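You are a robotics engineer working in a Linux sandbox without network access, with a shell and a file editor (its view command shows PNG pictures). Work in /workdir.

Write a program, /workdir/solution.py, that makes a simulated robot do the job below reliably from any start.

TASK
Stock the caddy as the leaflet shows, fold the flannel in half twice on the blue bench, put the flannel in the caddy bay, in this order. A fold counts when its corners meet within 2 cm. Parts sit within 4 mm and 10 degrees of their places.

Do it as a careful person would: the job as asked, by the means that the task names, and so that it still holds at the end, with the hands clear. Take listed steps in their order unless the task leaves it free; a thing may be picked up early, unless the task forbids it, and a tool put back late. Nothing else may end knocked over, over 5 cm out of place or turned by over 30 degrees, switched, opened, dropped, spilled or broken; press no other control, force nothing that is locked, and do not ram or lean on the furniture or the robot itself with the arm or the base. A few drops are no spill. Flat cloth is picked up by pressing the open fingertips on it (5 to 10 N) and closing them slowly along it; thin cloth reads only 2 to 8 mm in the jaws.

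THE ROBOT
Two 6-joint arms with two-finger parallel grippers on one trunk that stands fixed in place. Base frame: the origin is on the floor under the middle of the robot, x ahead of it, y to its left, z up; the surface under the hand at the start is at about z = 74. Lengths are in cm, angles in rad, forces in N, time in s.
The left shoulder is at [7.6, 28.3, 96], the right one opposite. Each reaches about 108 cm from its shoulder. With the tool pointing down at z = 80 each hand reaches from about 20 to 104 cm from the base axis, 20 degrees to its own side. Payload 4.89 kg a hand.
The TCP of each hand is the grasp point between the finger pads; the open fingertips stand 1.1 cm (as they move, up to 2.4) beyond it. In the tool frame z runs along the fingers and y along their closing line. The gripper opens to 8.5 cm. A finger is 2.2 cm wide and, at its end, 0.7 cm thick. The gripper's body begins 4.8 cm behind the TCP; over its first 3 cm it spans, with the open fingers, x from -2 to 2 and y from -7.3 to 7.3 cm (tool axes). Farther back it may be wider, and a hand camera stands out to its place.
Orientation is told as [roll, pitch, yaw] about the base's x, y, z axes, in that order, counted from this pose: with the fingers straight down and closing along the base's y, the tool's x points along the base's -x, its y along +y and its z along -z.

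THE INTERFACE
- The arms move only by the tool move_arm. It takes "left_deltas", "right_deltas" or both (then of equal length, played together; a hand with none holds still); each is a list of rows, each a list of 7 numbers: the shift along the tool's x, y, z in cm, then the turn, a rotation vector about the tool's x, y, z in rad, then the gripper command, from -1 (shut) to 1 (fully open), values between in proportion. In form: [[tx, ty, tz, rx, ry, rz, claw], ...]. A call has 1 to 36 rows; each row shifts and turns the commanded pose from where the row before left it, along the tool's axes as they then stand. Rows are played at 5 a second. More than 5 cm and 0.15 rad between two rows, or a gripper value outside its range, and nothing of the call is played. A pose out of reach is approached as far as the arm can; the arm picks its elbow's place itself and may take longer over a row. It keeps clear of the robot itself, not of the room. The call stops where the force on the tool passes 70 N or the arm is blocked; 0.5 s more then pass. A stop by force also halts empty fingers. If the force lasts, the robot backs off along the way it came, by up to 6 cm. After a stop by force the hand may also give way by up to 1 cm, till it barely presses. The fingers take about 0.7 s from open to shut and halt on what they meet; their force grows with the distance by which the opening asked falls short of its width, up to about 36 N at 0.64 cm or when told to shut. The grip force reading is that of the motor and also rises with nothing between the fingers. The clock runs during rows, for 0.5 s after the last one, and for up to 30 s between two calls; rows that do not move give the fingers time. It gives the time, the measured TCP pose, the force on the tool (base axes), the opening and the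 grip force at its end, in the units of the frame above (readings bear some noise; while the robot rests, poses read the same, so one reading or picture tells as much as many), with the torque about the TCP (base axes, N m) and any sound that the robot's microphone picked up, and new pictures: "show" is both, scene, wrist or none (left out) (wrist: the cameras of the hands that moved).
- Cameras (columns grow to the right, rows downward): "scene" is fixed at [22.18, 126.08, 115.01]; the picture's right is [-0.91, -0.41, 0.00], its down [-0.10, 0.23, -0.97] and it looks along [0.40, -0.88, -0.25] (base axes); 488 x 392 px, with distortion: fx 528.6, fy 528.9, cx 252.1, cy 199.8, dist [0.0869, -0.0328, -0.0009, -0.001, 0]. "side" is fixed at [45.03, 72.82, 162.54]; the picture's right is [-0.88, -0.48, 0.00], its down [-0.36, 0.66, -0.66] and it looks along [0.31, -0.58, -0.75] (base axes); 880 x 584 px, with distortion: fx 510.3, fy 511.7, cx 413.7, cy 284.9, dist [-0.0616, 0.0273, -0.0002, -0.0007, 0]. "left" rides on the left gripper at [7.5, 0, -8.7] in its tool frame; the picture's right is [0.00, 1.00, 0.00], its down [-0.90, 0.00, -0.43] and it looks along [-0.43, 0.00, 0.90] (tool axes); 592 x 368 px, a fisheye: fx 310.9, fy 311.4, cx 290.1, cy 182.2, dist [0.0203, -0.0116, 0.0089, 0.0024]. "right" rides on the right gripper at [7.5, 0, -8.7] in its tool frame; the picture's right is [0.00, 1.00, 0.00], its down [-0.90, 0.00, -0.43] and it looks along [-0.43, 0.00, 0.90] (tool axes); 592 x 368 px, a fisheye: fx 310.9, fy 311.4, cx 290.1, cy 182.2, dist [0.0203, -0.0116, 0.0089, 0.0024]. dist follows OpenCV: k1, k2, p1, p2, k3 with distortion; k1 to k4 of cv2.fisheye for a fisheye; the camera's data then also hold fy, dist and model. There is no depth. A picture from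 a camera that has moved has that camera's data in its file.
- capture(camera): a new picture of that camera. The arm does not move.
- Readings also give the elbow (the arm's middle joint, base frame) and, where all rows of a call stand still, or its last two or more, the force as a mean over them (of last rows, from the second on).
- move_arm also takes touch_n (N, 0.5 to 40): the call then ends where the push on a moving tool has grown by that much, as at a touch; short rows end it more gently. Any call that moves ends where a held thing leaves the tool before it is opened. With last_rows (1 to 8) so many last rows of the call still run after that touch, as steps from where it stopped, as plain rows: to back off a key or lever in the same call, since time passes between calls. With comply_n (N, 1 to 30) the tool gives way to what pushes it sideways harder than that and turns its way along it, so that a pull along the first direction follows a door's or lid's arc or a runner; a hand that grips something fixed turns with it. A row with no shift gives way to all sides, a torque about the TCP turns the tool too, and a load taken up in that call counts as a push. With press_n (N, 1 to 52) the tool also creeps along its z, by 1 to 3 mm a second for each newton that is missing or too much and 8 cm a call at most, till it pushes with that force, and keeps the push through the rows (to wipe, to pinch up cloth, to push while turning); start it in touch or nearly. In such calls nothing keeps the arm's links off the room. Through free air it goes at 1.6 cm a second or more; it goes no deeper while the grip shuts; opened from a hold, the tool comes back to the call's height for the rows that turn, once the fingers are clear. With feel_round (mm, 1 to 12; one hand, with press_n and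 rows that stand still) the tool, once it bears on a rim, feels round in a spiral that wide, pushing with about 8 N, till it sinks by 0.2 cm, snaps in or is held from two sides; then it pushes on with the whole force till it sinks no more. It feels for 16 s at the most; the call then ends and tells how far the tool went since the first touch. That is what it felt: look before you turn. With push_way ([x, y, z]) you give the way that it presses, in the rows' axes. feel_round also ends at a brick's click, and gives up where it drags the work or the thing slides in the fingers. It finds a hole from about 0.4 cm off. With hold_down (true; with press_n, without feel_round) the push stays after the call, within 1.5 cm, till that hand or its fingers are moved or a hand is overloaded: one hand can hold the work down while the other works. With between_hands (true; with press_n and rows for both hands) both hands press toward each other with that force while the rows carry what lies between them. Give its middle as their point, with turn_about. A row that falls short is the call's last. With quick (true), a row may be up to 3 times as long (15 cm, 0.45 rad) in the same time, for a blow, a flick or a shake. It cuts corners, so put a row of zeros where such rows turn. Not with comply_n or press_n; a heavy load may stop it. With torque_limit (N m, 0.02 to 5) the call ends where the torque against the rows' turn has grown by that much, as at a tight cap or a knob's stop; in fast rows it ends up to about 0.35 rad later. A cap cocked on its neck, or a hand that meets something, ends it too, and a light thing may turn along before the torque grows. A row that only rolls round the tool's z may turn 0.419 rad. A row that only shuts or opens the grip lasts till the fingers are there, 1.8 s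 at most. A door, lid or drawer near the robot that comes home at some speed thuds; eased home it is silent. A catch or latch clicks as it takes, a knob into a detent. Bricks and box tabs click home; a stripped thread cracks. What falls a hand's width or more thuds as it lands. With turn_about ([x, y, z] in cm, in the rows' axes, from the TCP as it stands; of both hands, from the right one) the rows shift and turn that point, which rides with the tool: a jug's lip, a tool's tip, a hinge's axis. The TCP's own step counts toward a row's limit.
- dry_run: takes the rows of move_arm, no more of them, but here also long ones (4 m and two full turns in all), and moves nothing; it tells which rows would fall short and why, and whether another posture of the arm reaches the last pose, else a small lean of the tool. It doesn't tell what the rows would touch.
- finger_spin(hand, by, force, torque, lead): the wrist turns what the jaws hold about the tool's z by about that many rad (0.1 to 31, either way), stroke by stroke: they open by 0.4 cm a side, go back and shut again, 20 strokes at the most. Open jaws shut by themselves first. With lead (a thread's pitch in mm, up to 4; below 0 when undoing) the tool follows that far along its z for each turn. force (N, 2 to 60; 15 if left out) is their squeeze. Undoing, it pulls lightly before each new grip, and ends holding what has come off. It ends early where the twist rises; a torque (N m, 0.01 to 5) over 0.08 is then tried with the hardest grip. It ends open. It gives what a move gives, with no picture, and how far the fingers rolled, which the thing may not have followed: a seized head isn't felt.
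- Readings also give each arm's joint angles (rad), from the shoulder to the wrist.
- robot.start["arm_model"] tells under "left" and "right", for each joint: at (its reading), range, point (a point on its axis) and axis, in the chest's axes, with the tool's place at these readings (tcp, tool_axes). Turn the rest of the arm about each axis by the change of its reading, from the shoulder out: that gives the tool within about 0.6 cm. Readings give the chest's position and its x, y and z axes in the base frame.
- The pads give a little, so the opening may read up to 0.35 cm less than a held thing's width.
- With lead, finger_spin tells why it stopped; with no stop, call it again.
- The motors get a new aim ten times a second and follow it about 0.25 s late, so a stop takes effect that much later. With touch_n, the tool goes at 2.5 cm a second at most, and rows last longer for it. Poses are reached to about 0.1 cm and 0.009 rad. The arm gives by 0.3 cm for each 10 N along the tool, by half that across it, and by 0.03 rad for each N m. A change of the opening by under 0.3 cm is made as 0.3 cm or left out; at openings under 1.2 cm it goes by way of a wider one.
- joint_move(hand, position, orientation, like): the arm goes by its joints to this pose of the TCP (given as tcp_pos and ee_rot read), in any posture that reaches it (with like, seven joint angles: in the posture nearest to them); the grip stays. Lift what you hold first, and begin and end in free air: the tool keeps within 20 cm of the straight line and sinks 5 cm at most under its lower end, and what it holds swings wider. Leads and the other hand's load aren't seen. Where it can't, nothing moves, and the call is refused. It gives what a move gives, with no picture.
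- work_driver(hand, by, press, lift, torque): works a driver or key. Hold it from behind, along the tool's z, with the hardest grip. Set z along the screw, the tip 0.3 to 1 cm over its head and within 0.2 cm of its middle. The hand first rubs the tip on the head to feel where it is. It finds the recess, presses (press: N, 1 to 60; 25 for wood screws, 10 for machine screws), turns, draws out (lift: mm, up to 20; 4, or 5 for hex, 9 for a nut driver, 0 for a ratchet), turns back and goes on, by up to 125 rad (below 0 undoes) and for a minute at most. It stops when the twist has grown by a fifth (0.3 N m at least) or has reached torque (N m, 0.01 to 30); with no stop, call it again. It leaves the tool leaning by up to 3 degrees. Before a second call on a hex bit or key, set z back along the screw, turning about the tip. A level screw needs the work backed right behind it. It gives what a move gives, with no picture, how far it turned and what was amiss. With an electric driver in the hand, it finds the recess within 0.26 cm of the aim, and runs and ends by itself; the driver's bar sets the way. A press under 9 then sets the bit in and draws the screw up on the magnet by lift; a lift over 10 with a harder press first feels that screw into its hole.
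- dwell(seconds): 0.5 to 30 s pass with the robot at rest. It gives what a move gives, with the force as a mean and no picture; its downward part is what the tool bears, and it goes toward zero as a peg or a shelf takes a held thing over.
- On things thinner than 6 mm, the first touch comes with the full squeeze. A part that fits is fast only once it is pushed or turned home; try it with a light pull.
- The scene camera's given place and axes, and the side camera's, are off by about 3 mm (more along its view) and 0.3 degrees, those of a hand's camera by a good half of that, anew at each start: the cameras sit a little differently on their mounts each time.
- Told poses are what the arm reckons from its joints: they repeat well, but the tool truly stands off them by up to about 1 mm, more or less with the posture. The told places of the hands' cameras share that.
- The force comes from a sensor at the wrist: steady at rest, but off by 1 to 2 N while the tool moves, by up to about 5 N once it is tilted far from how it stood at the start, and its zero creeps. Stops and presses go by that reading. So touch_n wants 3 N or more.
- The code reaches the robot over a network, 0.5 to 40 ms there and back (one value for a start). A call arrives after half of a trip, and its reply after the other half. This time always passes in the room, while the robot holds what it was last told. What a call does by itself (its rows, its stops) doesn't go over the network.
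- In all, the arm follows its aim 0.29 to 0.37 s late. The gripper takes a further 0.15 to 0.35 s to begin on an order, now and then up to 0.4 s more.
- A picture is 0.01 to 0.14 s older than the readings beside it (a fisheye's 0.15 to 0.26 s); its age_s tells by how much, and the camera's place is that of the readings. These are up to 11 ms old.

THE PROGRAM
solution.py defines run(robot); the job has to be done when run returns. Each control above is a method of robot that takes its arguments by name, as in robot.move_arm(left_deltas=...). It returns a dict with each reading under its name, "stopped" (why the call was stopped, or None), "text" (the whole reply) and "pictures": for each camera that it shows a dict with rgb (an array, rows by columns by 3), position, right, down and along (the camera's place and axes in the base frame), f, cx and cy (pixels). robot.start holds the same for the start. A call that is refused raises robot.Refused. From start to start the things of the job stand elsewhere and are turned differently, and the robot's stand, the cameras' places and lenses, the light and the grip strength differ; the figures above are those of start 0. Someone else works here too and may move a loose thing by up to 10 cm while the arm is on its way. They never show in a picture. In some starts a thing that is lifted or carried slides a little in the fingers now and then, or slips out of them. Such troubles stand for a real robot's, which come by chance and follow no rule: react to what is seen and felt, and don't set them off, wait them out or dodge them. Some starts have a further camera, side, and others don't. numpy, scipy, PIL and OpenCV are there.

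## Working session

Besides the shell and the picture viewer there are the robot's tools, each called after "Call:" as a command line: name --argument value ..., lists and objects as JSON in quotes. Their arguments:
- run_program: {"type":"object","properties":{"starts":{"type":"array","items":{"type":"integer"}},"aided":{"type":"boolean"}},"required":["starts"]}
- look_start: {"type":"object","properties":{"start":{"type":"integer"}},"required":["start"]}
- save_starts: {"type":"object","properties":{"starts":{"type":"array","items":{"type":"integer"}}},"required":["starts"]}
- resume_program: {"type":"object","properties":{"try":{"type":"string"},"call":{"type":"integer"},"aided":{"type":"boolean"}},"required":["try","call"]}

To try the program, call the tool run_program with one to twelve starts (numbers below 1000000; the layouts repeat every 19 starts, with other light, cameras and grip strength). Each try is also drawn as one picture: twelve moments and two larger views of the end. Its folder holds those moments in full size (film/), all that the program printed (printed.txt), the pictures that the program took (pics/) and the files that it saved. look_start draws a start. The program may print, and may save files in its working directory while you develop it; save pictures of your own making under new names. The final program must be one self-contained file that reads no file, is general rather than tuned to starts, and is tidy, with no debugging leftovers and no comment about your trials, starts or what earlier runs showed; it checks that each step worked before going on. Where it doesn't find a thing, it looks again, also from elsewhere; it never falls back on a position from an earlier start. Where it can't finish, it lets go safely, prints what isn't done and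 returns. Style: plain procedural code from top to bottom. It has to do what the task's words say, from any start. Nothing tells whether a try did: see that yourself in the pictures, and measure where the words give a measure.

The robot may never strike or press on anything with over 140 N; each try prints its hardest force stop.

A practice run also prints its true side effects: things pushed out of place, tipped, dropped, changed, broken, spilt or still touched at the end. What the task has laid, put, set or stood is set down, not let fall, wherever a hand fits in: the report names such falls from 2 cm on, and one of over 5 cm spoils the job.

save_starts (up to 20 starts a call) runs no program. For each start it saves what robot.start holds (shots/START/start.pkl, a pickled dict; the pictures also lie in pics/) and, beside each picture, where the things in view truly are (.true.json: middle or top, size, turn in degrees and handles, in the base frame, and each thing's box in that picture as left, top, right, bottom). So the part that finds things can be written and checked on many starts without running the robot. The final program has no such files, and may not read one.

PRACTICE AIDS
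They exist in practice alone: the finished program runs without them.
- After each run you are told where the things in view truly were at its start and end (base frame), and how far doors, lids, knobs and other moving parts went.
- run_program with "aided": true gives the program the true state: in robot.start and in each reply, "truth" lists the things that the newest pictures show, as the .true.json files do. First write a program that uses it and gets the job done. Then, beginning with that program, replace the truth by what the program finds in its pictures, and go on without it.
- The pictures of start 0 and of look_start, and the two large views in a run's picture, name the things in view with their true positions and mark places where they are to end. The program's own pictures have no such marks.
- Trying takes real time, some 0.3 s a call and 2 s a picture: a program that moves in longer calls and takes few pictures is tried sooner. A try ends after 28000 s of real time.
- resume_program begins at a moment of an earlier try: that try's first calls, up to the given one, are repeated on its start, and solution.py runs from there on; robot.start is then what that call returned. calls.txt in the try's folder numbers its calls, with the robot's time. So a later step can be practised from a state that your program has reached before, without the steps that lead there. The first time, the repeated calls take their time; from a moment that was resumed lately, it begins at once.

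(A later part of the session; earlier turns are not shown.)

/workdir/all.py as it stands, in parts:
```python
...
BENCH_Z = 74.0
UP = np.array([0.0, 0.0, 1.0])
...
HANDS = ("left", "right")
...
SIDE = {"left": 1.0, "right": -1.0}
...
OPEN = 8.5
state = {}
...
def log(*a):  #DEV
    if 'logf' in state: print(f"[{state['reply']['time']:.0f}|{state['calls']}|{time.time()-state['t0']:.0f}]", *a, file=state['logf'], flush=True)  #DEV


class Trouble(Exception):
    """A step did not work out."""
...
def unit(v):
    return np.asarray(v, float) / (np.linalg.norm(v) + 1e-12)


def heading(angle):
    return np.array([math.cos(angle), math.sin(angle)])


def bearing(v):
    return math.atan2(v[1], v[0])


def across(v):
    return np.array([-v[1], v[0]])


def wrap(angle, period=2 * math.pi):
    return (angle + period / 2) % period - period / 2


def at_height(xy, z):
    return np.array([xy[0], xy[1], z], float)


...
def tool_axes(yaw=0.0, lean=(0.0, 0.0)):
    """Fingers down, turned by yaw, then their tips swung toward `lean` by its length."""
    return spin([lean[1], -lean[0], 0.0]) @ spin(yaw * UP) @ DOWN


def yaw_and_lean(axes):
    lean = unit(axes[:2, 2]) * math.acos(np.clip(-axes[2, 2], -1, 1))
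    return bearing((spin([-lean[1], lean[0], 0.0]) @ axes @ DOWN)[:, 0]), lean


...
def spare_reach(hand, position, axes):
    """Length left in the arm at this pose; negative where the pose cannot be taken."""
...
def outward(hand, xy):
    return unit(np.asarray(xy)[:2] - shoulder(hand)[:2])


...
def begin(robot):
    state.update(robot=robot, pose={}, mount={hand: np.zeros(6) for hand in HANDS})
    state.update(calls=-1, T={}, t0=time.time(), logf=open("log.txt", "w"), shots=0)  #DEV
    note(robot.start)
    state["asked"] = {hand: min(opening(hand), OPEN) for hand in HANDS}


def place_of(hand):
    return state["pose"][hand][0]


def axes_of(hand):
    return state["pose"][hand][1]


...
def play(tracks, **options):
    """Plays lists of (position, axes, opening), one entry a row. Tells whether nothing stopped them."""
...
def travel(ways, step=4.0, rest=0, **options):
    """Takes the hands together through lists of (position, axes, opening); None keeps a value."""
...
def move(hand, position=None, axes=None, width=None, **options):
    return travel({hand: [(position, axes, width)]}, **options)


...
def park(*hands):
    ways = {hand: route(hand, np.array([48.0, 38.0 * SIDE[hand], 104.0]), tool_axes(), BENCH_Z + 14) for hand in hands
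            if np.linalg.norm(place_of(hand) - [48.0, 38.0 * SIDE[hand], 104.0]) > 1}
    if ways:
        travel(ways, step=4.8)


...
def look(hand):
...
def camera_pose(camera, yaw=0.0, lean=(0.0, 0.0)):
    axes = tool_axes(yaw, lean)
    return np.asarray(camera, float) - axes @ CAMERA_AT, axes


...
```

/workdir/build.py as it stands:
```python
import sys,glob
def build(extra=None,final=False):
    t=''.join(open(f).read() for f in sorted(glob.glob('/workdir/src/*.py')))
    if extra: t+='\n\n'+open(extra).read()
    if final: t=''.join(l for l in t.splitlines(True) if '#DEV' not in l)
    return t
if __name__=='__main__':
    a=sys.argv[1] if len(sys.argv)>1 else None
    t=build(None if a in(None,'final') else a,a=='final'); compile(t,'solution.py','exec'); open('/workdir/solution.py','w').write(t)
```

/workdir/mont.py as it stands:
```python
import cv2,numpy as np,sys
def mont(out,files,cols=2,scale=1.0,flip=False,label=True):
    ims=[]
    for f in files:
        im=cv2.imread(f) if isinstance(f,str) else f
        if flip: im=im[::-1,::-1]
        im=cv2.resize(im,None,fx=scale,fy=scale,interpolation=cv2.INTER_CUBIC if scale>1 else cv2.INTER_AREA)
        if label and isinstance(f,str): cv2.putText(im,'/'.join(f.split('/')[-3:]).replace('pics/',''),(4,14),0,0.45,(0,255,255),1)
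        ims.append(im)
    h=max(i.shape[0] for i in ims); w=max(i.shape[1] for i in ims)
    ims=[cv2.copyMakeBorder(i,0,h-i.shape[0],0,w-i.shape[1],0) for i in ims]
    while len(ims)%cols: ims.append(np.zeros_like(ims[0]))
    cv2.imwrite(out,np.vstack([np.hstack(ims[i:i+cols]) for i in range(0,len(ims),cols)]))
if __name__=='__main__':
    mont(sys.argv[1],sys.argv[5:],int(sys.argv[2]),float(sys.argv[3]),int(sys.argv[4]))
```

View /workdir/v/a.png

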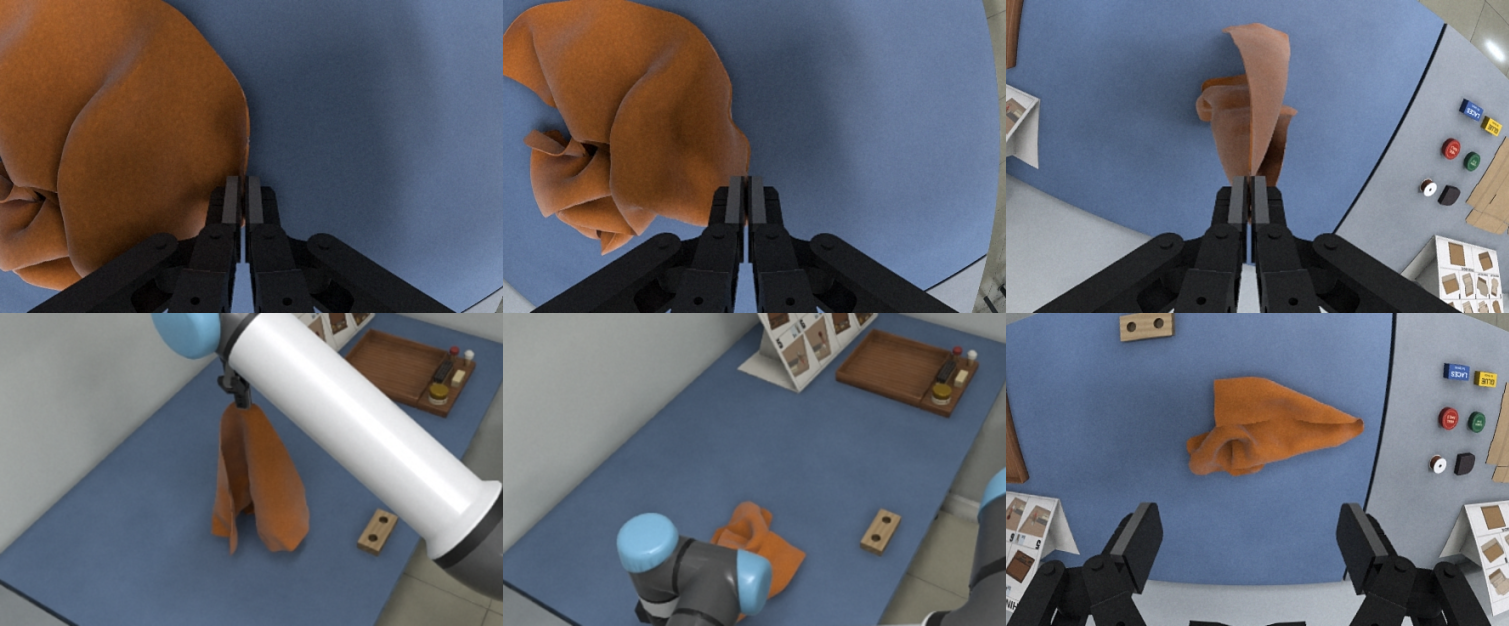

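```bash
cd /workdir
cat > dev/clib.py <<'E'
def ft(tag, cam="side"):
    try: r = state["robot"].capture(camera=cam)
    except Exception: r = state["robot"].capture(camera="scene")
    state["calls"] += 1
    if r.get("truth"): state["T"].update({t["name"]: t for t in r["truth"]})
    f = state["T"].get("flannel")
    c = np.array(f["own_corners"])
    log("FT", tag, c.tolist(), "open", f["lies_open"], "top", f["top_z"], "sides", np.linalg.norm(c - np.roll(c, 1, 0), axis=1))
    return c

def tip_of(hand):
    return place_of(hand) + 2.4 * axes_of(hand)[:, 2]

def tip_pose(hand, tip, yaw, least=0.0):
    for lean in np.arange(least, 1.3, 0.05):
        axes = tool_axes(yaw, lean * outward(hand, tip))
        if spare_reach(hand, tip - 2.4 * axes[:, 2], axes) > 2:
            return tip - 2.4 * axes[:, 2], axes
    raise Trouble("out of reach %s %s" % (hand, tip))

def pinch_axes(hand, xy, closing):
    best = (math.inf, None)
    for turn in np.radians(np.arange(-90, 91, 10)):
        for flip in (0, math.pi):
            yaw = wrap(bearing(closing) + math.pi / 2 + turn + flip)
            along = heading(yaw) * np.sign(heading(yaw) @ outward(hand, xy))
            for lean in np.arange(0, 0.56, 0.05):
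                axes = tool_axes(yaw, lean * along)
                if spare_reach(hand, at_height(xy, BENCH_Z + 5) - 2.4 * axes[:, 2], axes) > 0.7:
                    cost = abs(turn) + 2 * lean + 0.1 * abs(wrap(yaw - bearing(outward(hand, xy))))
                    best = min(best, (cost, axes), key=lambda b: b[0])
                    break
    if best[1] is None: raise Trouble("pinch out of reach %s %s" % (hand, xy))
    return best[1]

def pinch(hand, xy, axes, width=4.0, press=7.0, n=8, z=BENCH_Z):
    p = at_height(xy, z) - axes[:, 2] * 2.3
    hi = tip_pose(hand, at_height(xy, BENCH_Z + 10), yaw_and_lean(axes)[0])
    way = [(at_height(place_of(hand), BENCH_Z + 12),)] if place_of(hand)[2] < BENCH_Z + 8 else []
    travel({hand: way + [(*hi, width), (p + UP * 1.5, axes)]}, step=4.0, rest=1)
    move(hand, p - UP * 1.0, axes, step=0.4, touch_n=4.0)
    p, axes = state["pose"][hand]
    play({hand: [(p, axes, w) for w in np.linspace(width, 0, n)] + [(p, axes, 0.0)] * 2}, press_n=press)

def tips(ways, step=2.5, **options):
    """ways: hand -> list of (tip, yaw)"""
    return travel({h: [tip_pose(h, np.array(t, float), *y) for t, *y in way] for h, way in ways.items()}, step=step, **options)

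def origin():
    b = state["T"]["blue bench"]["top"]
    return np.array([b[0] - 34, b[1], BENCH_Z])
E
cat > dev/c2b.py <<'E'
def run(robot):
    begin(robot)
    c = ft("start")
    O = origin()
    k = np.argmin(c[:, 0])
    mid = np.array(state["T"]["flannel"]["centre"])
    d = unit((mid - c[k])[:2])
    xy = c[k][:2] + 1.8 * d
    pinch("left", xy, pinch_axes("left", xy, d))
    for yaw in (0.0, -1.2, 1.0):
        t = tip_of("left")
        tips({"left": [(t + UP * 20, yaw_and_lean(axes_of("left"))[0]), (O + [20, 10, 46], yaw), (O + [14, -16, 46], yaw)]}, step=3.0, rest=6)
        look("left"); ft("hang")
        tips({"left": [(O + [15, -12, 42], yaw), (O + [20, 10, 20], yaw), (O + [24, 30, 2], yaw)]}, step=2.0, rest=2)
        move("right", *camera_pose(O + [5, -8, 36], 0.3), OPEN, rest=1)
        look("right"); c = ft("kite")
        park("right")
E
cat dev/clib.py dev/c2b.py > dev/c2.py; python3 build.py dev/c2.py
```

```text
(no output)
```

Call:
resume_program --try "005_start0" --call 200 --aided true

```text
start 0: the program ran to its end; ended at 361 s after 29 calls; force stops 0; side effects: flannel is still touched; picture: runs/007_start0/film.png
truly, at the start (base frame, cm): cream jar middle [77.6, 42.9, 76.3], turned -107.0 degrees; welt brush middle [89.7, 31.7, 75.9], turned -58.0 degrees; suede eraser middle [73.2, 13.4, 75.7], turned 69.0 degrees; white dauber middle [62.6, 19.9, 76.9], turned -127.0 degrees; red dauber middle [77.7, 27.4, 76.9], turned 180.0 degrees; flannel middle [91.1, 15.1, 75.8], its own corners [[97.4, 22.6, 74.4], [95.0, 13.3, 74.1], [95.9, 4.3, 76.1], [80.1, 21.1, 74.1]], 28% lying open; blue bench top [94.7, -9.7, 74.0], turned -90.0 degrees; caddy bay top [86.2, -43.2, 74.5], turned -90.0 degrees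; dauber block middle [67.2, 7.3, 75.0], turned -90.0 degrees; shine caddy middle [82.4, -43.2, 75.5], turned -90.0 degrees
truly, at the end (base frame, cm): cream jar middle [70.9, -35.3, 76.8], turned -137.0 degrees; welt brush middle [72.9, -44.5, 76.4], turned -90.0 degrees; suede eraser middle [68.9, -44.3, 76.2], turned 90.0 degrees; white dauber middle [69.0, -51.7, 77.3], turned -142.0 degrees; red dauber middle [72.9, -51.7, 77.3], turned 156.0 degrees; flannel middle [84.0, 1.6, 75.0], its own corners [[76.5, 0.1, 74.1], [87.6, -15.7, 74.1], [79.4, -5.6, 74.3], [84.4, 20.2, 75.8]], 50% lying open; blue bench top [94.7, -9.7, 74.0], turned -90.0 degrees; caddy bay top [86.2, -43.2, 74.5], turned -90.0 degrees; dauber block middle [67.2, 7.3, 75.0], turned -90.0 degrees; shine caddy middle [82.4, -43.2, 75.5], turned -90.0 degrees
```

```bash
cd /workdir; d=$(ls -d runs/* | tail -1); echo $d; grep -v look $d/log.txt | cut -c1-200; python3 - <<'E'
import cv2,glob
from mont import mont
d=sorted(glob.glob('runs/*'))[-1]
fs=sorted(glob.glob(d+'/pics/*.png'))[1:]
ims=[cv2.resize(cv2.imread(f)[60:400,130:680],(592,368)) if 'side' in f else cv2.imread(f) for f in fs]
mont('v/a.png',[im for i,im in enumerate(ims) if i%4!=3],3,0.8)
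E
```

```text
runs/007_start0
[287|1|1] FT start [[97.4, 22.6, 74.4], [95.0, 13.3, 74.1], [95.9, 4.3, 76.1], [80.1, 21.1, 74.1]] open 0.28 top 79.9 sides [17.37  9.61  9.26 23.15]
[291|2|5]    mv left [81.65 20.2  77.82] err [-0.03 -0.04  0.02] 0.003 ypl [ 1.07  0.   -0.  ] F [-0.3, 0.1, -0.7] w 4.0 0.1   
[293|3|9]    mv left [81.7  20.21 76.38] err [ 0.02 -0.03  1.08] 0.003 ypl [ 1.07  0.   -0.  ] F [-0.3, -0.3, 0.5] w 4.0 0.0 stopped in row 6 (left hand): the force on the tool changed by as much as w
[297|4|24]    mv left [81.77 20.23 76.53] err [0.07 0.02 0.15] 0.007 ypl [1.07 0.01 0.  ] F [1.2, -1.6, 6.8] w 0.2 36.0  {'press_n': 7.0} 
[304|5|55]    mv left [ 73.77 -24.41 121.5 ] err [ 0.24  0.14 -0.26] 0.004 ypl [ 0.    0.53 -0.53] F [0.4, -0.1, -2.0] w 0.2 35.3   
[304|7|58] FT hang [[70.3, -27.1, 92.2], [80.9, -26.0, 80.2], [70.7, -23.4, 92.4], [74.9, -25.6, 119.6]] open 0.17 top 120.9 sides [27.82 16.05 16.11 27.61]
[312|8|90]    mv left [84.56 20.34 78.33] err [-0.14  0.04 -0.07] 0.005 ypl [ 0. -0.  0.] F [-0.4, -0.8, -0.4] w 0.2 35.1   
[314|9|102]    mv right [ 72.85 -15.46 101.32] err [-0.02  0.02  0.02] 0.004 ypl [0.3 0.  0. ] F [0.3, 0.2, 0.3] w 8.51 0.1   
[314|11|105] FT kite [[78.4, 1.3, 74.1], [85.0, -16.1, 74.1], [73.1, 7.4, 74.1], [84.5, 20.4, 75.9]] open 0.57 top 77.6 sides [20.13 18.61 26.34 17.38]
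[318|12|117]    mv right [ 48.11 -38.11 104.05] err [ 0.11 -0.11  0.05] 0.004 ypl [ 0. -0. -0.] F [0.5, 0.4, 0.1] w 8.51 0.1   
[325|13|138]    mv left [ 73.65 -24.35 121.91] err [0.12 0.2  0.15] 0.008 ypl [-1.19  0.54 -0.53] F [0.4, -0.5, -2.5] w 0.2 35.7   
[325|15|141] FT hang [[70.9, -23.4, 93.0], [77.6, -33.8, 80.9], [76.2, -22.3, 92.5], [74.9, -25.4, 120.0]] open 0.18 top 121.4 sides [27.37 17.3  16.39 27.7 ]
[333|16|180]    mv left [84.61 20.37 78.47] err [-0.09  0.07  0.07] 0.005 ypl [-1.2  0.   0. ] F [-0.5, -0.1, -0.6] w 0.2 36.1   
[336|17|199]    mv right [ 72.79 -15.59 101.38] err [-0.08 -0.11  0.08] 0.004 ypl [ 0.3  0.  -0. ] F [0.0, 0.5, 0.1] w 8.51 0.2   
[336|19|201] FT kite [[79.8, -7.1, 74.1], [75.5, -15.0, 75.2], [77.5, 9.0, 74.1], [84.6, 20.5, 76.0]] open 0.36 top 78.4 sides [28.08  9.06 24.11 13.65]
[338|20|208]    mv right [ 47.92 -37.94 103.94] err [-0.08  0.06 -0.06] 0.006 ypl [0. 0. 0.] F [0.7, 0.7, 0.2] w 8.51 0.0   
[346|21|234]    mv left [ 73.48 -24.46 121.74] err [-0.05  0.09 -0.02] 0.005 ypl [ 1.    0.53 -0.53] F [0.1, -0.3, -2.5] w 0.17 34.9   
[348|22|238]    mv left [ 73.55 -24.54 121.73] err [ 0.02  0.01 -0.03] 0.005 ypl [ 1.    0.53 -0.53] F [0.2, -0.9, -2.5] w 0.17 35.7   
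[348|24|240] FT hang [[72.6, -25.9, 90.2], [81.8, -28.4, 79.7], [75.3, -31.5, 93.7], [74.6, -25.9, 119.9]] open 0.15 top 120.7 sides [29.77 14.18 15.74 26.8 ]
[355|25|274]    mv left [84.52 20.31 78.32] err [-0.18  0.01 -0.08] 0.004 ypl [ 1. -0.  0.] F [-0.1, -0.6, -0.1] w 0.17 35.6   
[358|26|282]    mv right [ 72.96 -15.49 101.36] err [ 0.09 -0.01  0.06] 0.004 ypl [ 0.3 -0.   0. ] F [0.0, -0.1, 0.6] w 8.51 0.0   
[358|28|285] FT kite [[76.5, 0.0, 74.1], [87.6, -15.7, 74.1], [79.4, -5.6, 74.2], [84.4, 20.2, 75.8]] open 0.5 top 77.6 sides [21.76 19.23 13.01 26.33]
[361|29|292]    mv right [ 47.95 -37.9  104.04] err [-0.05  0.1   0.04] 0.002 ypl [ 0.  0. -0.] F [0.4, 0.6, 0.0] w 8.51 0.0   
```

View /workdir/v/a.png

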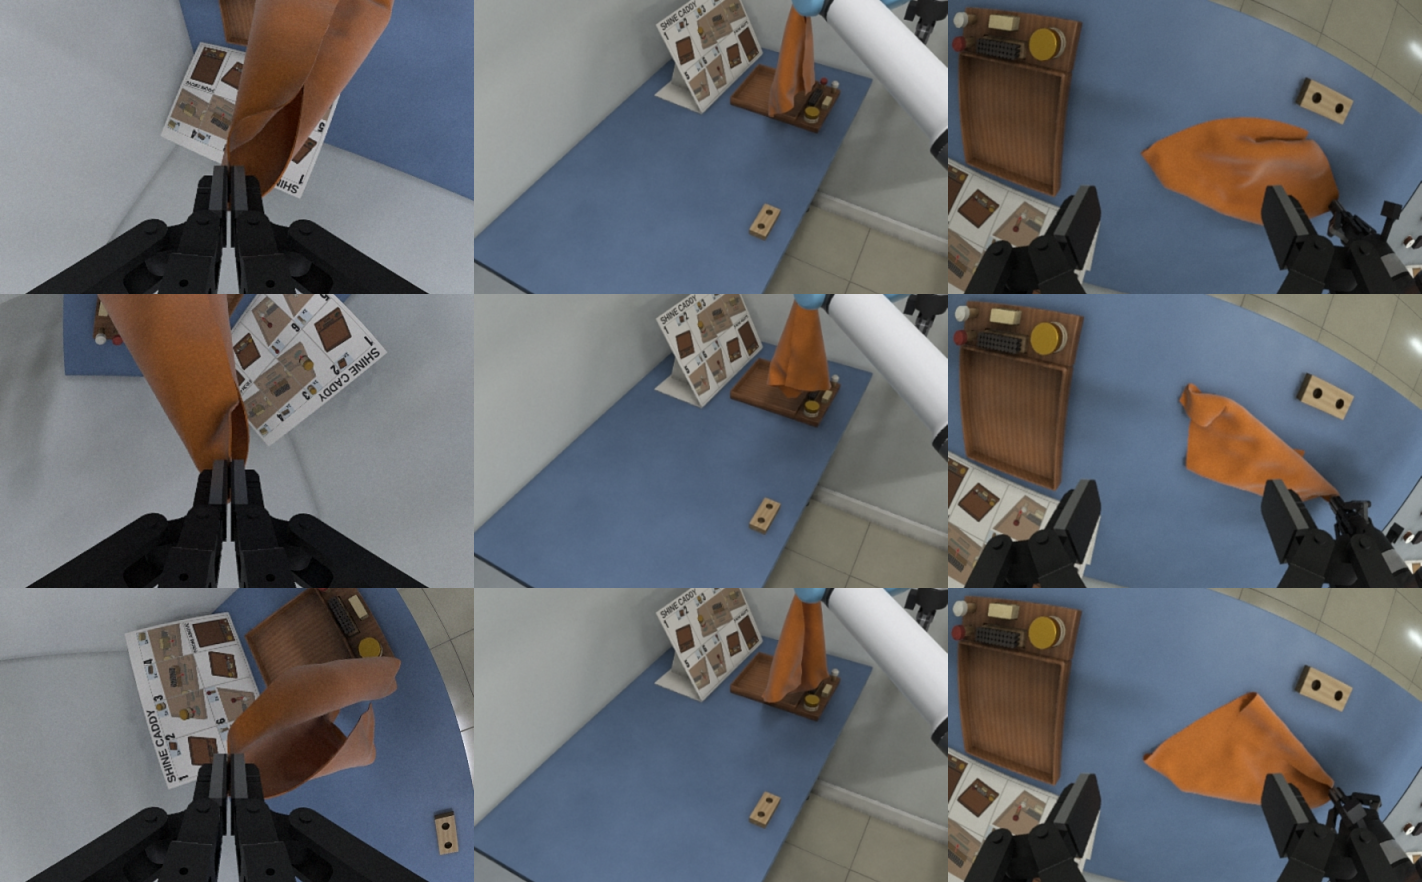

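```bash
cd /workdir; cat >> dev/clib.py <<'E'

def yaw_of(hand):
    return yaw_and_lean(axes_of(hand))[0]

def pair_way(middle, span, yaws, least=0.0):
    return {h: tip_pose(h, np.array(middle, float) + [0, SIDE[h] * span / 2, 0], yaws[h], least) for h in HANDS}

def pair_go(points, yaws, step=2.5, **o):
    poses = [pair_way(m, s, yaws) for m, s in points]
    return travel({h: [p[h] for p in poses] for h in HANDS}, step=step, **o)

def span():
    return np.linalg.norm(tip_of("left") - tip_of("right"))

def stretch(limit=46):
    d = unit(tip_of("left") - tip_of("right")) * (limit - span()) / 2
    travel({h: [(place_of(h) + SIDE[h] * d,)] for h in HANDS}, step=0.25, touch_n=3.5)
    log("span", span())
    return span()

def release(*hands):
    for w in (1.5, 3.0):
        travel({h: [(None, None, w)] for h in hands}, rest=1)
    travel({h: [(place_of(h) + UP * 3,), tip_pose(h, tip_of(h) + UP * 10, yaw_of(h))] for h in hands}, step=2.0)

def overview(O):
    travel({"left": [(*camera_pose(O + [6, 16, 40], -0.0), OPEN)], "right": [(*camera_pose(O + [6, -16, 40], 0.0), OPEN)]}, rest=1)
    look("left"); look("right")
E
cat > dev/c3b.py <<'E'
def run(robot):
    begin(robot)
    state["asked"]["left"] = 0.0
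    c = ft("start")
    O = origin()
    A, C = c[3], c[1]
    u = unit((A - C)[:2])
    xy = C[:2] + 6.0 * u + 3.0 * across(u)
    pinch("right", xy, pinch_axes("right", xy, unit(u - across(u))))
    yaws = {"left": 0.9, "right": -0.9}
    s = span()
    tips({h: [(tip_of(h) + UP * 8, yaw_of(h))] for h in HANDS})
    pair_go([(O + [12, 3, 32], s - 2)], yaws, rest=1)
    s = stretch() - 1.0
    pair_go([(O + [2, 3, 28], s)], yaws, rest=5)
    look("left"); ft("hang"); ft("hang", "scene")
    pair_go([(O + [8, 3, 22], s), (O + [28, 3, 3], s), (O + [31, 3, 1], s)], yaws, step=2.0, rest=1)
    release(*HANDS)
    overview(O); ft("laid")
E
cat dev/clib.py dev/c3b.py > dev/c2.py; python3 build.py dev/c2.py
cat > show.py <<'E'
import cv2,glob,sys,os
from mont import mont
d=sys.argv[1] if len(sys.argv)>1 and sys.argv[1]!='-' else sorted(glob.glob('runs/*'))[-1]
fs=sorted(glob.glob(d+'/pics/*.png'))
sel=sys.argv[2] if len(sys.argv)>2 else ':'
fs=eval('fs[%s]'%sel) if ':' in sel else [fs[int(i)] for i in sel.split(',')]
def im(f):
    i=cv2.imread(f)
    i=cv2.resize(i[110:420,150:650],(592,368)) if 'side' in f else cv2.resize(i[60:300,60:446],(592,368)) if 'scene' in f else i
    i=cv2.convertScaleAbs(i,alpha=1.25); cv2.putText(i,os.path.basename(f)[:-4],(4,16),0,0.55,(0,255,255),1); return i
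mont('v/a.png',[im(f) for f in fs],int(sys.argv[3]) if len(sys.argv)>3 else 3,float(sys.argv[4]) if len(sys.argv)>4 else 0.75)
E
```

```text
(no output)
```

Call:
resume_program --try "007_start0" --call 229 --aided true

```text
start 0: the program ran to its end; ended at 393 s after 19 calls; force stops 0; side effects: none; picture: runs/008_start0/film.png
truly, at the start (base frame, cm): cream jar middle [77.6, 42.9, 76.3], turned -107.0 degrees; welt brush middle [89.7, 31.7, 75.9], turned -58.0 degrees; suede eraser middle [73.2, 13.4, 75.7], turned 69.0 degrees; white dauber middle [62.6, 19.9, 76.9], turned -127.0 degrees; red dauber middle [77.7, 27.4, 76.9], turned 180.0 degrees; flannel middle [91.1, 15.1, 75.8], its own corners [[97.4, 22.6, 74.4], [95.0, 13.3, 74.1], [95.9, 4.3, 76.1], [80.1, 21.1, 74.1]], 28% lying open; blue bench top [94.7, -9.7, 74.0], turned -90.0 degrees; caddy bay top [86.2, -43.2, 74.5], turned -90.0 degrees; dauber block middle [67.2, 7.3, 75.0], turned -90.0 degrees; shine caddy middle [82.4, -43.2, 75.5], turned -90.0 degrees
truly, at the end (base frame, cm): cream jar middle [70.9, -35.3, 76.8], turned -137.0 degrees; welt brush middle [72.9, -44.5, 76.4], turned -90.0 degrees; suede eraser middle [68.9, -44.3, 76.2], turned 90.0 degrees; white dauber middle [69.0, -51.7, 77.3], turned -142.0 degrees; red dauber middle [72.9, -51.7, 77.3], turned 156.0 degrees; flannel middle [89.3, -11.0, 74.5], its own corners [[78.3, -10.1, 74.1], [96.1, -29.0, 74.4], [72.9, -10.6, 74.1], [92.3, 9.0, 74.1]], 53% lying open; blue bench top [94.7, -9.7, 74.0], turned -90.0 degrees; caddy bay top [86.2, -43.2, 74.5], turned -90.0 degrees; dauber block middle [67.2, 7.3, 75.0], turned -90.0 degrees; shine caddy middle [82.4, -43.2, 75.5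], turned -90.0 degrees
```

```bash
cd /workdir; d=$(ls -d runs/* | tail -1); echo $d; tail -1 runs/007_start0/calls.txt; grep -v look $d/log.txt | cut -c1-200; python3 show.py - 1:
```

```text
runs/008_start0
229 360.9 s move_arm
[361|1|1] FT start [[76.5, 0.1, 74.1], [87.6, -15.7, 74.1], [79.4, -5.6, 74.3], [84.4, 20.2, 75.8]] open 0.5 top 77.5 sides [21.66 19.31 13.01 26.32]
[365|2|15]    mv right [ 84.21 -10.12  77.86] err [ 0.13 -0.13  0.06] 0.006 ypl [-0.69  0.   -0.  ] F [0.4, 0.3, 0.2] w 4.0 0.0   
[367|3|24]    mv right [ 84.17 -10.04  76.47] err [ 0.09 -0.05  1.17] 0.006 ypl [-0.7  0.   0. ] F [-0.3, 0.3, 1.8] w 4.0 0.2 stopped in row 6 (right hand): the force on the tool changed by as much as
[370|4|42]    mv right [84.25 -9.95 76.58] err [0.08 0.09 0.11] 0.004 ypl [-0.7  0.   0. ] F [1.7, 1.8, 6.9] w 0.2 35.7  {'press_n': 7.0} 
[372|5|51]    mv left [84.47 20.28 86.33] err [-0.03 -0.06 -0.  ] 0.000 ypl [1. 0. 0.] F [-0.2, -1.5, -0.9] w 0.17 36.2   
[372|5|51]    mv right [ 84.14 -10.05  84.18] err [-0.12 -0.1  -0.4 ] 0.003 ypl [-0.7 -0.  -0. ] F [0.4, 1.2, -0.3] w 0.2 36.2   
[375|6|63]    mv left [ 72.67   7.47 108.41] err [-0.03  0.    0.01] 0.003 ypl [ 0.9  0.  -0. ] F [-0.1, -0.4, -1.0] w 0.17 35.8   
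[375|6|63]    mv right [ 72.74 -20.88 108.38] err [ 0.04 -0.01 -0.02] 0.004 ypl [-0.9 -0.  -0. ] F [0.0, 0.5, -0.2] w 0.2 36.0   
[378|7|74]    mv left [ 72.71   9.74 108.41] err [ 0.06 -6.56 -0.01] 0.002 ypl [ 0.9  0.  -0. ] F [-0.4, -3.0, -0.8] w 0.17 35.7 stopped in row 12 (left hand): the force on the tool changed by as much
[378|7|74]    mv right [ 72.74 -23.24 108.37] err [-0.02  6.47 -0.  ] 0.001 ypl [-0.9 -0.   0. ] F [0.4, 2.9, 0.0] w 0.2 35.8 stopped in row 12 (left hand): the force on the tool changed by as much as
[378|7|74] span 32.969151614261605
[381|8|89]    mv left [ 62.73   9.33 104.41] err [0.03 0.05 0.01] 0.004 ypl [ 0.9 -0.   0. ] F [0.5, -1.9, -0.5] w 0.17 35.6   
[381|8|89]    mv right [ 62.73 -22.65 104.42] err [0.03 0.03 0.02] 0.003 ypl [-0.9 -0.   0. ] F [0.8, 1.7, 0.0] w 0.2 36.0   
[381|10|92] FT hang [[67.5, -9.9, 83.0], [66.0, -28.1, 96.0], [59.0, -12.4, 84.7], [62.6, 9.2, 101.9]] open 0.3 top 103.1 sides [27.31 22.42 20.57 27.85]
[381|11|93] FT hang [[67.4, -9.9, 83.0], [66.0, -28.1, 96.0], [58.8, -12.4, 84.7], [62.6, 9.2, 101.9]] open 0.3 top 103.1 sides [27.3  22.41 20.64 27.87]
[386|12|117]    mv left [91.63  9.24 77.39] err [ 0.04 -0.09 -0.01] 0.004 ypl [ 0.9   0.05 -0.02] F [0.0, -1.5, -0.2] w 0.17 36.0   
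[386|12|117]    mv right [ 91.82 -22.76  77.5 ] err [ 0.12 -0.08  0.1 ] 0.008 ypl [-0.9   0.01  0.  ] F [0.1, 1.5, 0.3] w 0.2 36.0   
[387|13|124]    mv left [91.63  9.24 77.4 ] err [0.   0.   0.01] 0.000 ypl [ 0.9   0.05 -0.02] F [0.3, 0.0, -0.3] w 1.48 0.0   
[387|13|124]    mv right [ 91.81 -22.76  77.51] err [-0.01  0.    0.01] 0.000 ypl [-0.9   0.01  0.  ] F [0.4, -0.3, 0.2] w 1.48 0.1   
[388|14|131]    mv left [91.63  9.24 77.4 ] err [0. 0. 0.] 0.000 ypl [ 0.9   0.05 -0.02] F [0.3, -0.2, -0.3] w 2.97 0.0   
[388|14|131]    mv right [ 91.8  -22.76  77.52] err [-0.01  0.    0.01] 0.000 ypl [-0.9   0.01  0.  ] F [0.3, -0.3, 0.2] w 3.0 0.0   
[390|15|137]    mv left [91.49  9.34 87.33] err [-0.03  0.05 -0.06] 0.004 ypl [ 0.9   0.09 -0.04] F [-0.1, 0.1, -1.0] w 2.97 0.0   
[390|15|137]    mv right [ 91.82 -22.73  87.52] err [ 0.01  0.02 -0.  ] 0.002 ypl [-0.9 -0.   0. ] F [0.4, 0.6, -0.2] w 3.0 0.1   
[393|16|140]    mv left [ 74.19   6.32 105.39] err [-0.01  0.02  0.09] 0.000 ypl [0. 0. 0.] F [0.0, -0.3, -0.4] w 8.51 0.0   
[393|16|140]    mv right [ 74.2  -25.6  105.29] err [ 0.    0.1  -0.01] 0.009 ypl [ 0.01 -0.   -0.01] F [0.2, 0.4, 0.7] w 8.51 0.1   
[393|19|144] FT laid [[78.3, -10.1, 74.1], [96.1, -29.0, 74.4], [72.9, -10.6, 74.1], [92.3, 9.0, 74.1]] open 0.53 top 76.9 sides [23.68 25.96 29.61 27.58]
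```

View /workdir/v/a.png

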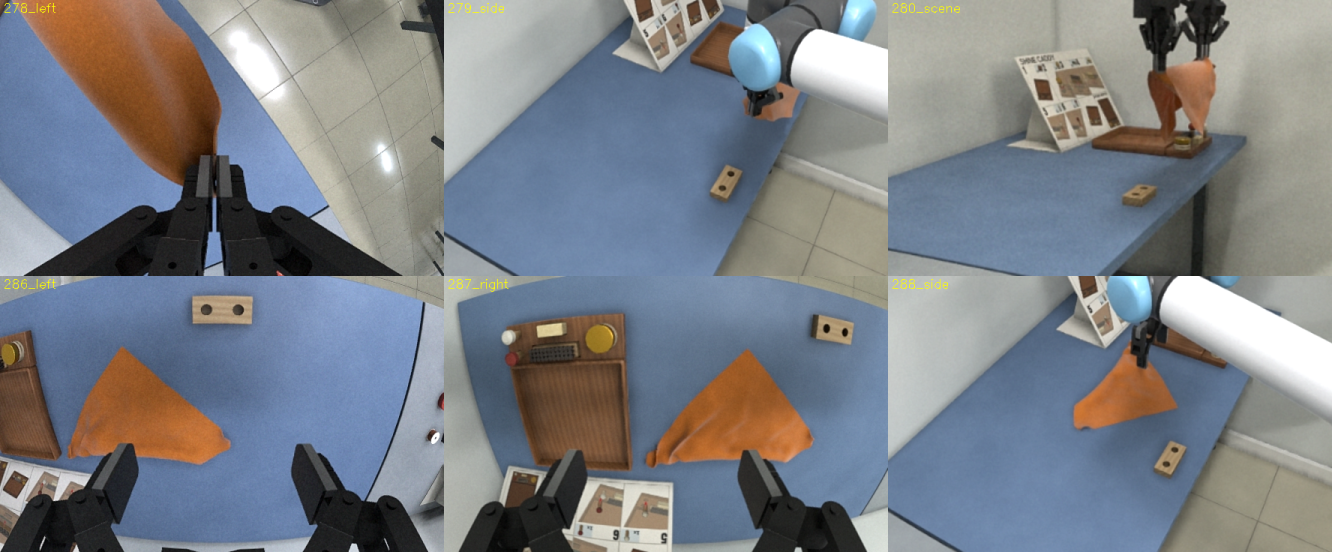

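```bash
cd /workdir; cat >> dev/clib.py <<'E'

def pinch2(spots, width=4.0, press=7.0, n=8):
    """spots: hand -> (xy, axes)"""
    ways = {}
    for h, (xy, axes) in spots.items():
        ways[h] = [(*tip_pose(h, at_height(xy, BENCH_Z + 10), yaw_and_lean(axes)[0]), width), (at_height(xy, BENCH_Z + 1.2) - axes[:, 2] * 2.3, axes)]
    travel(ways, rest=1)
    for h, (xy, axes) in spots.items():
        move(h, at_height(xy, BENCH_Z - 1.0) - axes[:, 2] * 2.3, axes, step=0.4, touch_n=4.0)
        p, axes = state["pose"][h]
        play({h: [(p, axes, w) for w in np.linspace(width, 0, n)] + [(p, axes, 0.0)] * 2}, press_n=press)
E
cat > dev/c3b.py <<'E'
def run(robot):
    begin(robot)
    c = ft("start")
    O = origin()
    A, C, D = c[3], c[1], c[2]
    dA = unit(((D + C) / 2 - A)[:2]); dD = unit(unit(A - D)[:2] + unit(C - D)[:2])
    a, d = A[:2] + 1.5 * dA, D[:2] + 1.8 * dD
    pinch2({"left": (a, pinch_axes("left", a, dA)), "right": (d, pinch_axes("right", d, dD))})
    yaws = {"left": -0.4, "right": 0.4}
    s = span()
    tips({h: [(tip_of(h) + UP * 8, yaw_of(h))] for h in HANDS})
    pair_go([(O + [16, -3, 34], 24)], yaws, rest=1)
    s = stretch() - 1.0
    pair_go([(O + [1, -5, 33], s)], yaws, rest=5)
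    look("left"); ft("hang", "scene")
    pair_go([(O + [7, -5, 27], s), (O + [30, -5, 3], s), (O + [33, -5, 0.6], s)], yaws, step=2.0, rest=1)
    ft("low")
    release(*HANDS)
    overview(O); c = ft("laid")
    far = sorted(c[np.argsort(c[:, 0])[2:]], key=lambda p: -p[1]); near = sorted(c[np.argsort(c[:, 0])[:2]], key=lambda p: -p[1])
    mid = c.mean(0)
    spots, goals = {}, {}
    for h, f, n in zip(HANDS, far, near):
        d = unit((mid - f)[:2]); xy = f[:2] + 1.8 * d
        spots[h] = (xy, pinch_axes(h, xy, d)); goals[h] = n[:2] + 1.8 * unit((mid - n)[:2])
    pinch2(spots)
    ft("pinched")
    ways = {h: [(at_height(spots[h][0] + (goals[h] - spots[h][0]) * t, BENCH_Z + z), yaw_of(h)) for t, z in ((0.03, 2.5), (0.25, 9), (0.5, 12), (0.75, 9), (0.95, 3.5), (1.0, 1.0))] for h in HANDS}
    tips(ways, step=1.5, rest=1)
    look("left"); ft("folded held")
    release(*HANDS)
    overview(O); c = ft("fold 1")
E
cat dev/clib.py dev/c3b.py > dev/c2.py; python3 build.py dev/c2.py; tail -1 runs/008_start0/calls.txt
```

```text
248 392.8 s capture
```

Call:
resume_program --try "008_start0" --call 248 --aided true

```text
start 0: the program ran to its end; ended at 466 s after 37 calls; force stops 0; side effects: none; picture: runs/009_start0/film.png
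truly, at the start (base frame, cm): cream jar middle [77.6, 42.9, 76.3], turned -107.0 degrees; welt brush middle [89.7, 31.7, 75.9], turned -58.0 degrees; suede eraser middle [73.2, 13.4, 75.7], turned 69.0 degrees; white dauber middle [62.6, 19.9, 76.9], turned -127.0 degrees; red dauber middle [77.7, 27.4, 76.9], turned 180.0 degrees; flannel middle [91.1, 15.1, 75.8], its own corners [[97.4, 22.6, 74.4], [95.0, 13.3, 74.1], [95.9, 4.3, 76.1], [80.1, 21.1, 74.1]], 28% lying open; blue bench top [94.7, -9.7, 74.0], turned -90.0 degrees; caddy bay top [86.2, -43.2, 74.5], turned -90.0 degrees; dauber block middle [67.2, 7.3, 75.0], turned -90.0 degrees; shine caddy middle [82.4, -43.2, 75.5], turned -90.0 degrees
truly, at the end (base frame, cm): cream jar middle [70.9, -35.3, 76.8], turned -137.0 degrees; welt brush middle [72.9, -44.5, 76.4], turned -90.0 degrees; suede eraser middle [68.9, -44.3, 76.2], turned 90.0 degrees; white dauber middle [69.0, -51.7, 77.3], turned -142.0 degrees; red dauber middle [72.9, -51.7, 77.3], turned 156.0 degrees; flannel middle [78.4, -13.4, 74.8], its own corners [[70.7, 4.2, 74.1], [71.3, -25.0, 74.1], [72.1, -25.0, 75.1], [89.8, -7.5, 74.5]], 46% lying open; blue bench top [94.7, -9.7, 74.0], turned -90.0 degrees; caddy bay top [86.2, -43.2, 74.5], turned -90.0 degrees; dauber block middle [67.1, 7.3, 75.0], turned -91.0 degrees; shine caddy middle [82.4, -43.2, 75.5], turned -90.0 degrees
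```

```bash
cd /workdir; d=$(ls -d runs/* | tail -1); echo $d; grep "FT\|span\|press_n" $d/log.txt | cut -c1-200; python3 show.py - 1:
```

```text
runs/009_start0
[393|1|1] FT start [[78.3, -10.1, 74.1], [96.1, -29.0, 74.4], [72.9, -10.6, 74.1], [92.3, 9.0, 74.1]] open 0.53 top 76.9 sides [23.68 25.96 29.61 27.58]
[404|4|22]    mv left [91.85  7.51 76.6 ] err [ 0.03 -0.06  0.14] 0.006 ypl [-0.27  0.04 -0.02] F [-1.8, -1.0, 7.9] w 0.28 36.0  {'press_n': 7.0} 
[410|6|39]    mv right [ 74.92 -10.42  76.52] err [0.15 0.07 0.16] 0.011 ypl [1.63 0.01 0.01] F [4.0, 2.4, 6.9] w 0.17 35.4  {'press_n': 7.0} 
[416|9|56] span 23.57475700552864
[419|12|67] FT hang [[55.3, 0.2, 80.0], [61.6, -24.4, 75.4], [62.8, -25.7, 106.8], [61.8, -3.0, 106.8]] open 0.13 top 108.5 sides [27.76 25.81 31.45 22.72]
[425|14|86] FT low [[67.7, 2.5, 74.1], [65.6, -26.2, 74.1], [94.9, -25.6, 74.7], [93.9, -3.2, 74.5]] open 0.84 top 76.7 sides [26.82 28.78 29.31 22.42]
[432|21|104] FT laid [[69.5, 4.3, 74.1], [71.0, -24.7, 74.1], [97.1, -16.7, 74.2], [89.0, 6.8, 74.3]] open 0.79 top 77.8 sides [19.66 29.04 27.3  24.86]
[446|24|127]    mv left [88.3   5.26 76.64] err [0.11 0.1  0.11] 0.006 ypl [-0.47  0.01 -0.  ] F [0.0, 0.9, 6.3] w 0.0 0.6  {'press_n': 7.0} 
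[452|26|140]    mv right [ 95.52 -16.03  76.62] err [0.09 0.02 0.11] 0.008 ypl [1.03 0.06 0.08] F [1.7, -1.5, 7.8] w 0.11 36.0  {'press_n': 7.0} 
[452|27|141] FT pinched [[69.5, 4.3, 74.1], [72.0, -24.8, 74.1], [95.5, -16.4, 74.1], [87.3, 5.9, 74.2]] open 0.75 top 77.6 sides [17.87 29.21 24.96 23.76]
[458|30|156] FT folded held [[70.7, 4.2, 74.1], [71.3, -25.0, 74.0], [71.8, -23.7, 74.9], [89.7, -7.5, 74.7]] open 0.46 top 77.3 sides [22.32 29.21  1.66 24.14]
[466|37|169] FT fold 1 [[70.7, 4.2, 74.1], [71.3, -25.0, 74.1], [72.1, -25.0, 75.1], [89.8, -7.5, 74.5]] open 0.46 top 77.3 sides [22.4  29.21  1.28 24.9 ]
```

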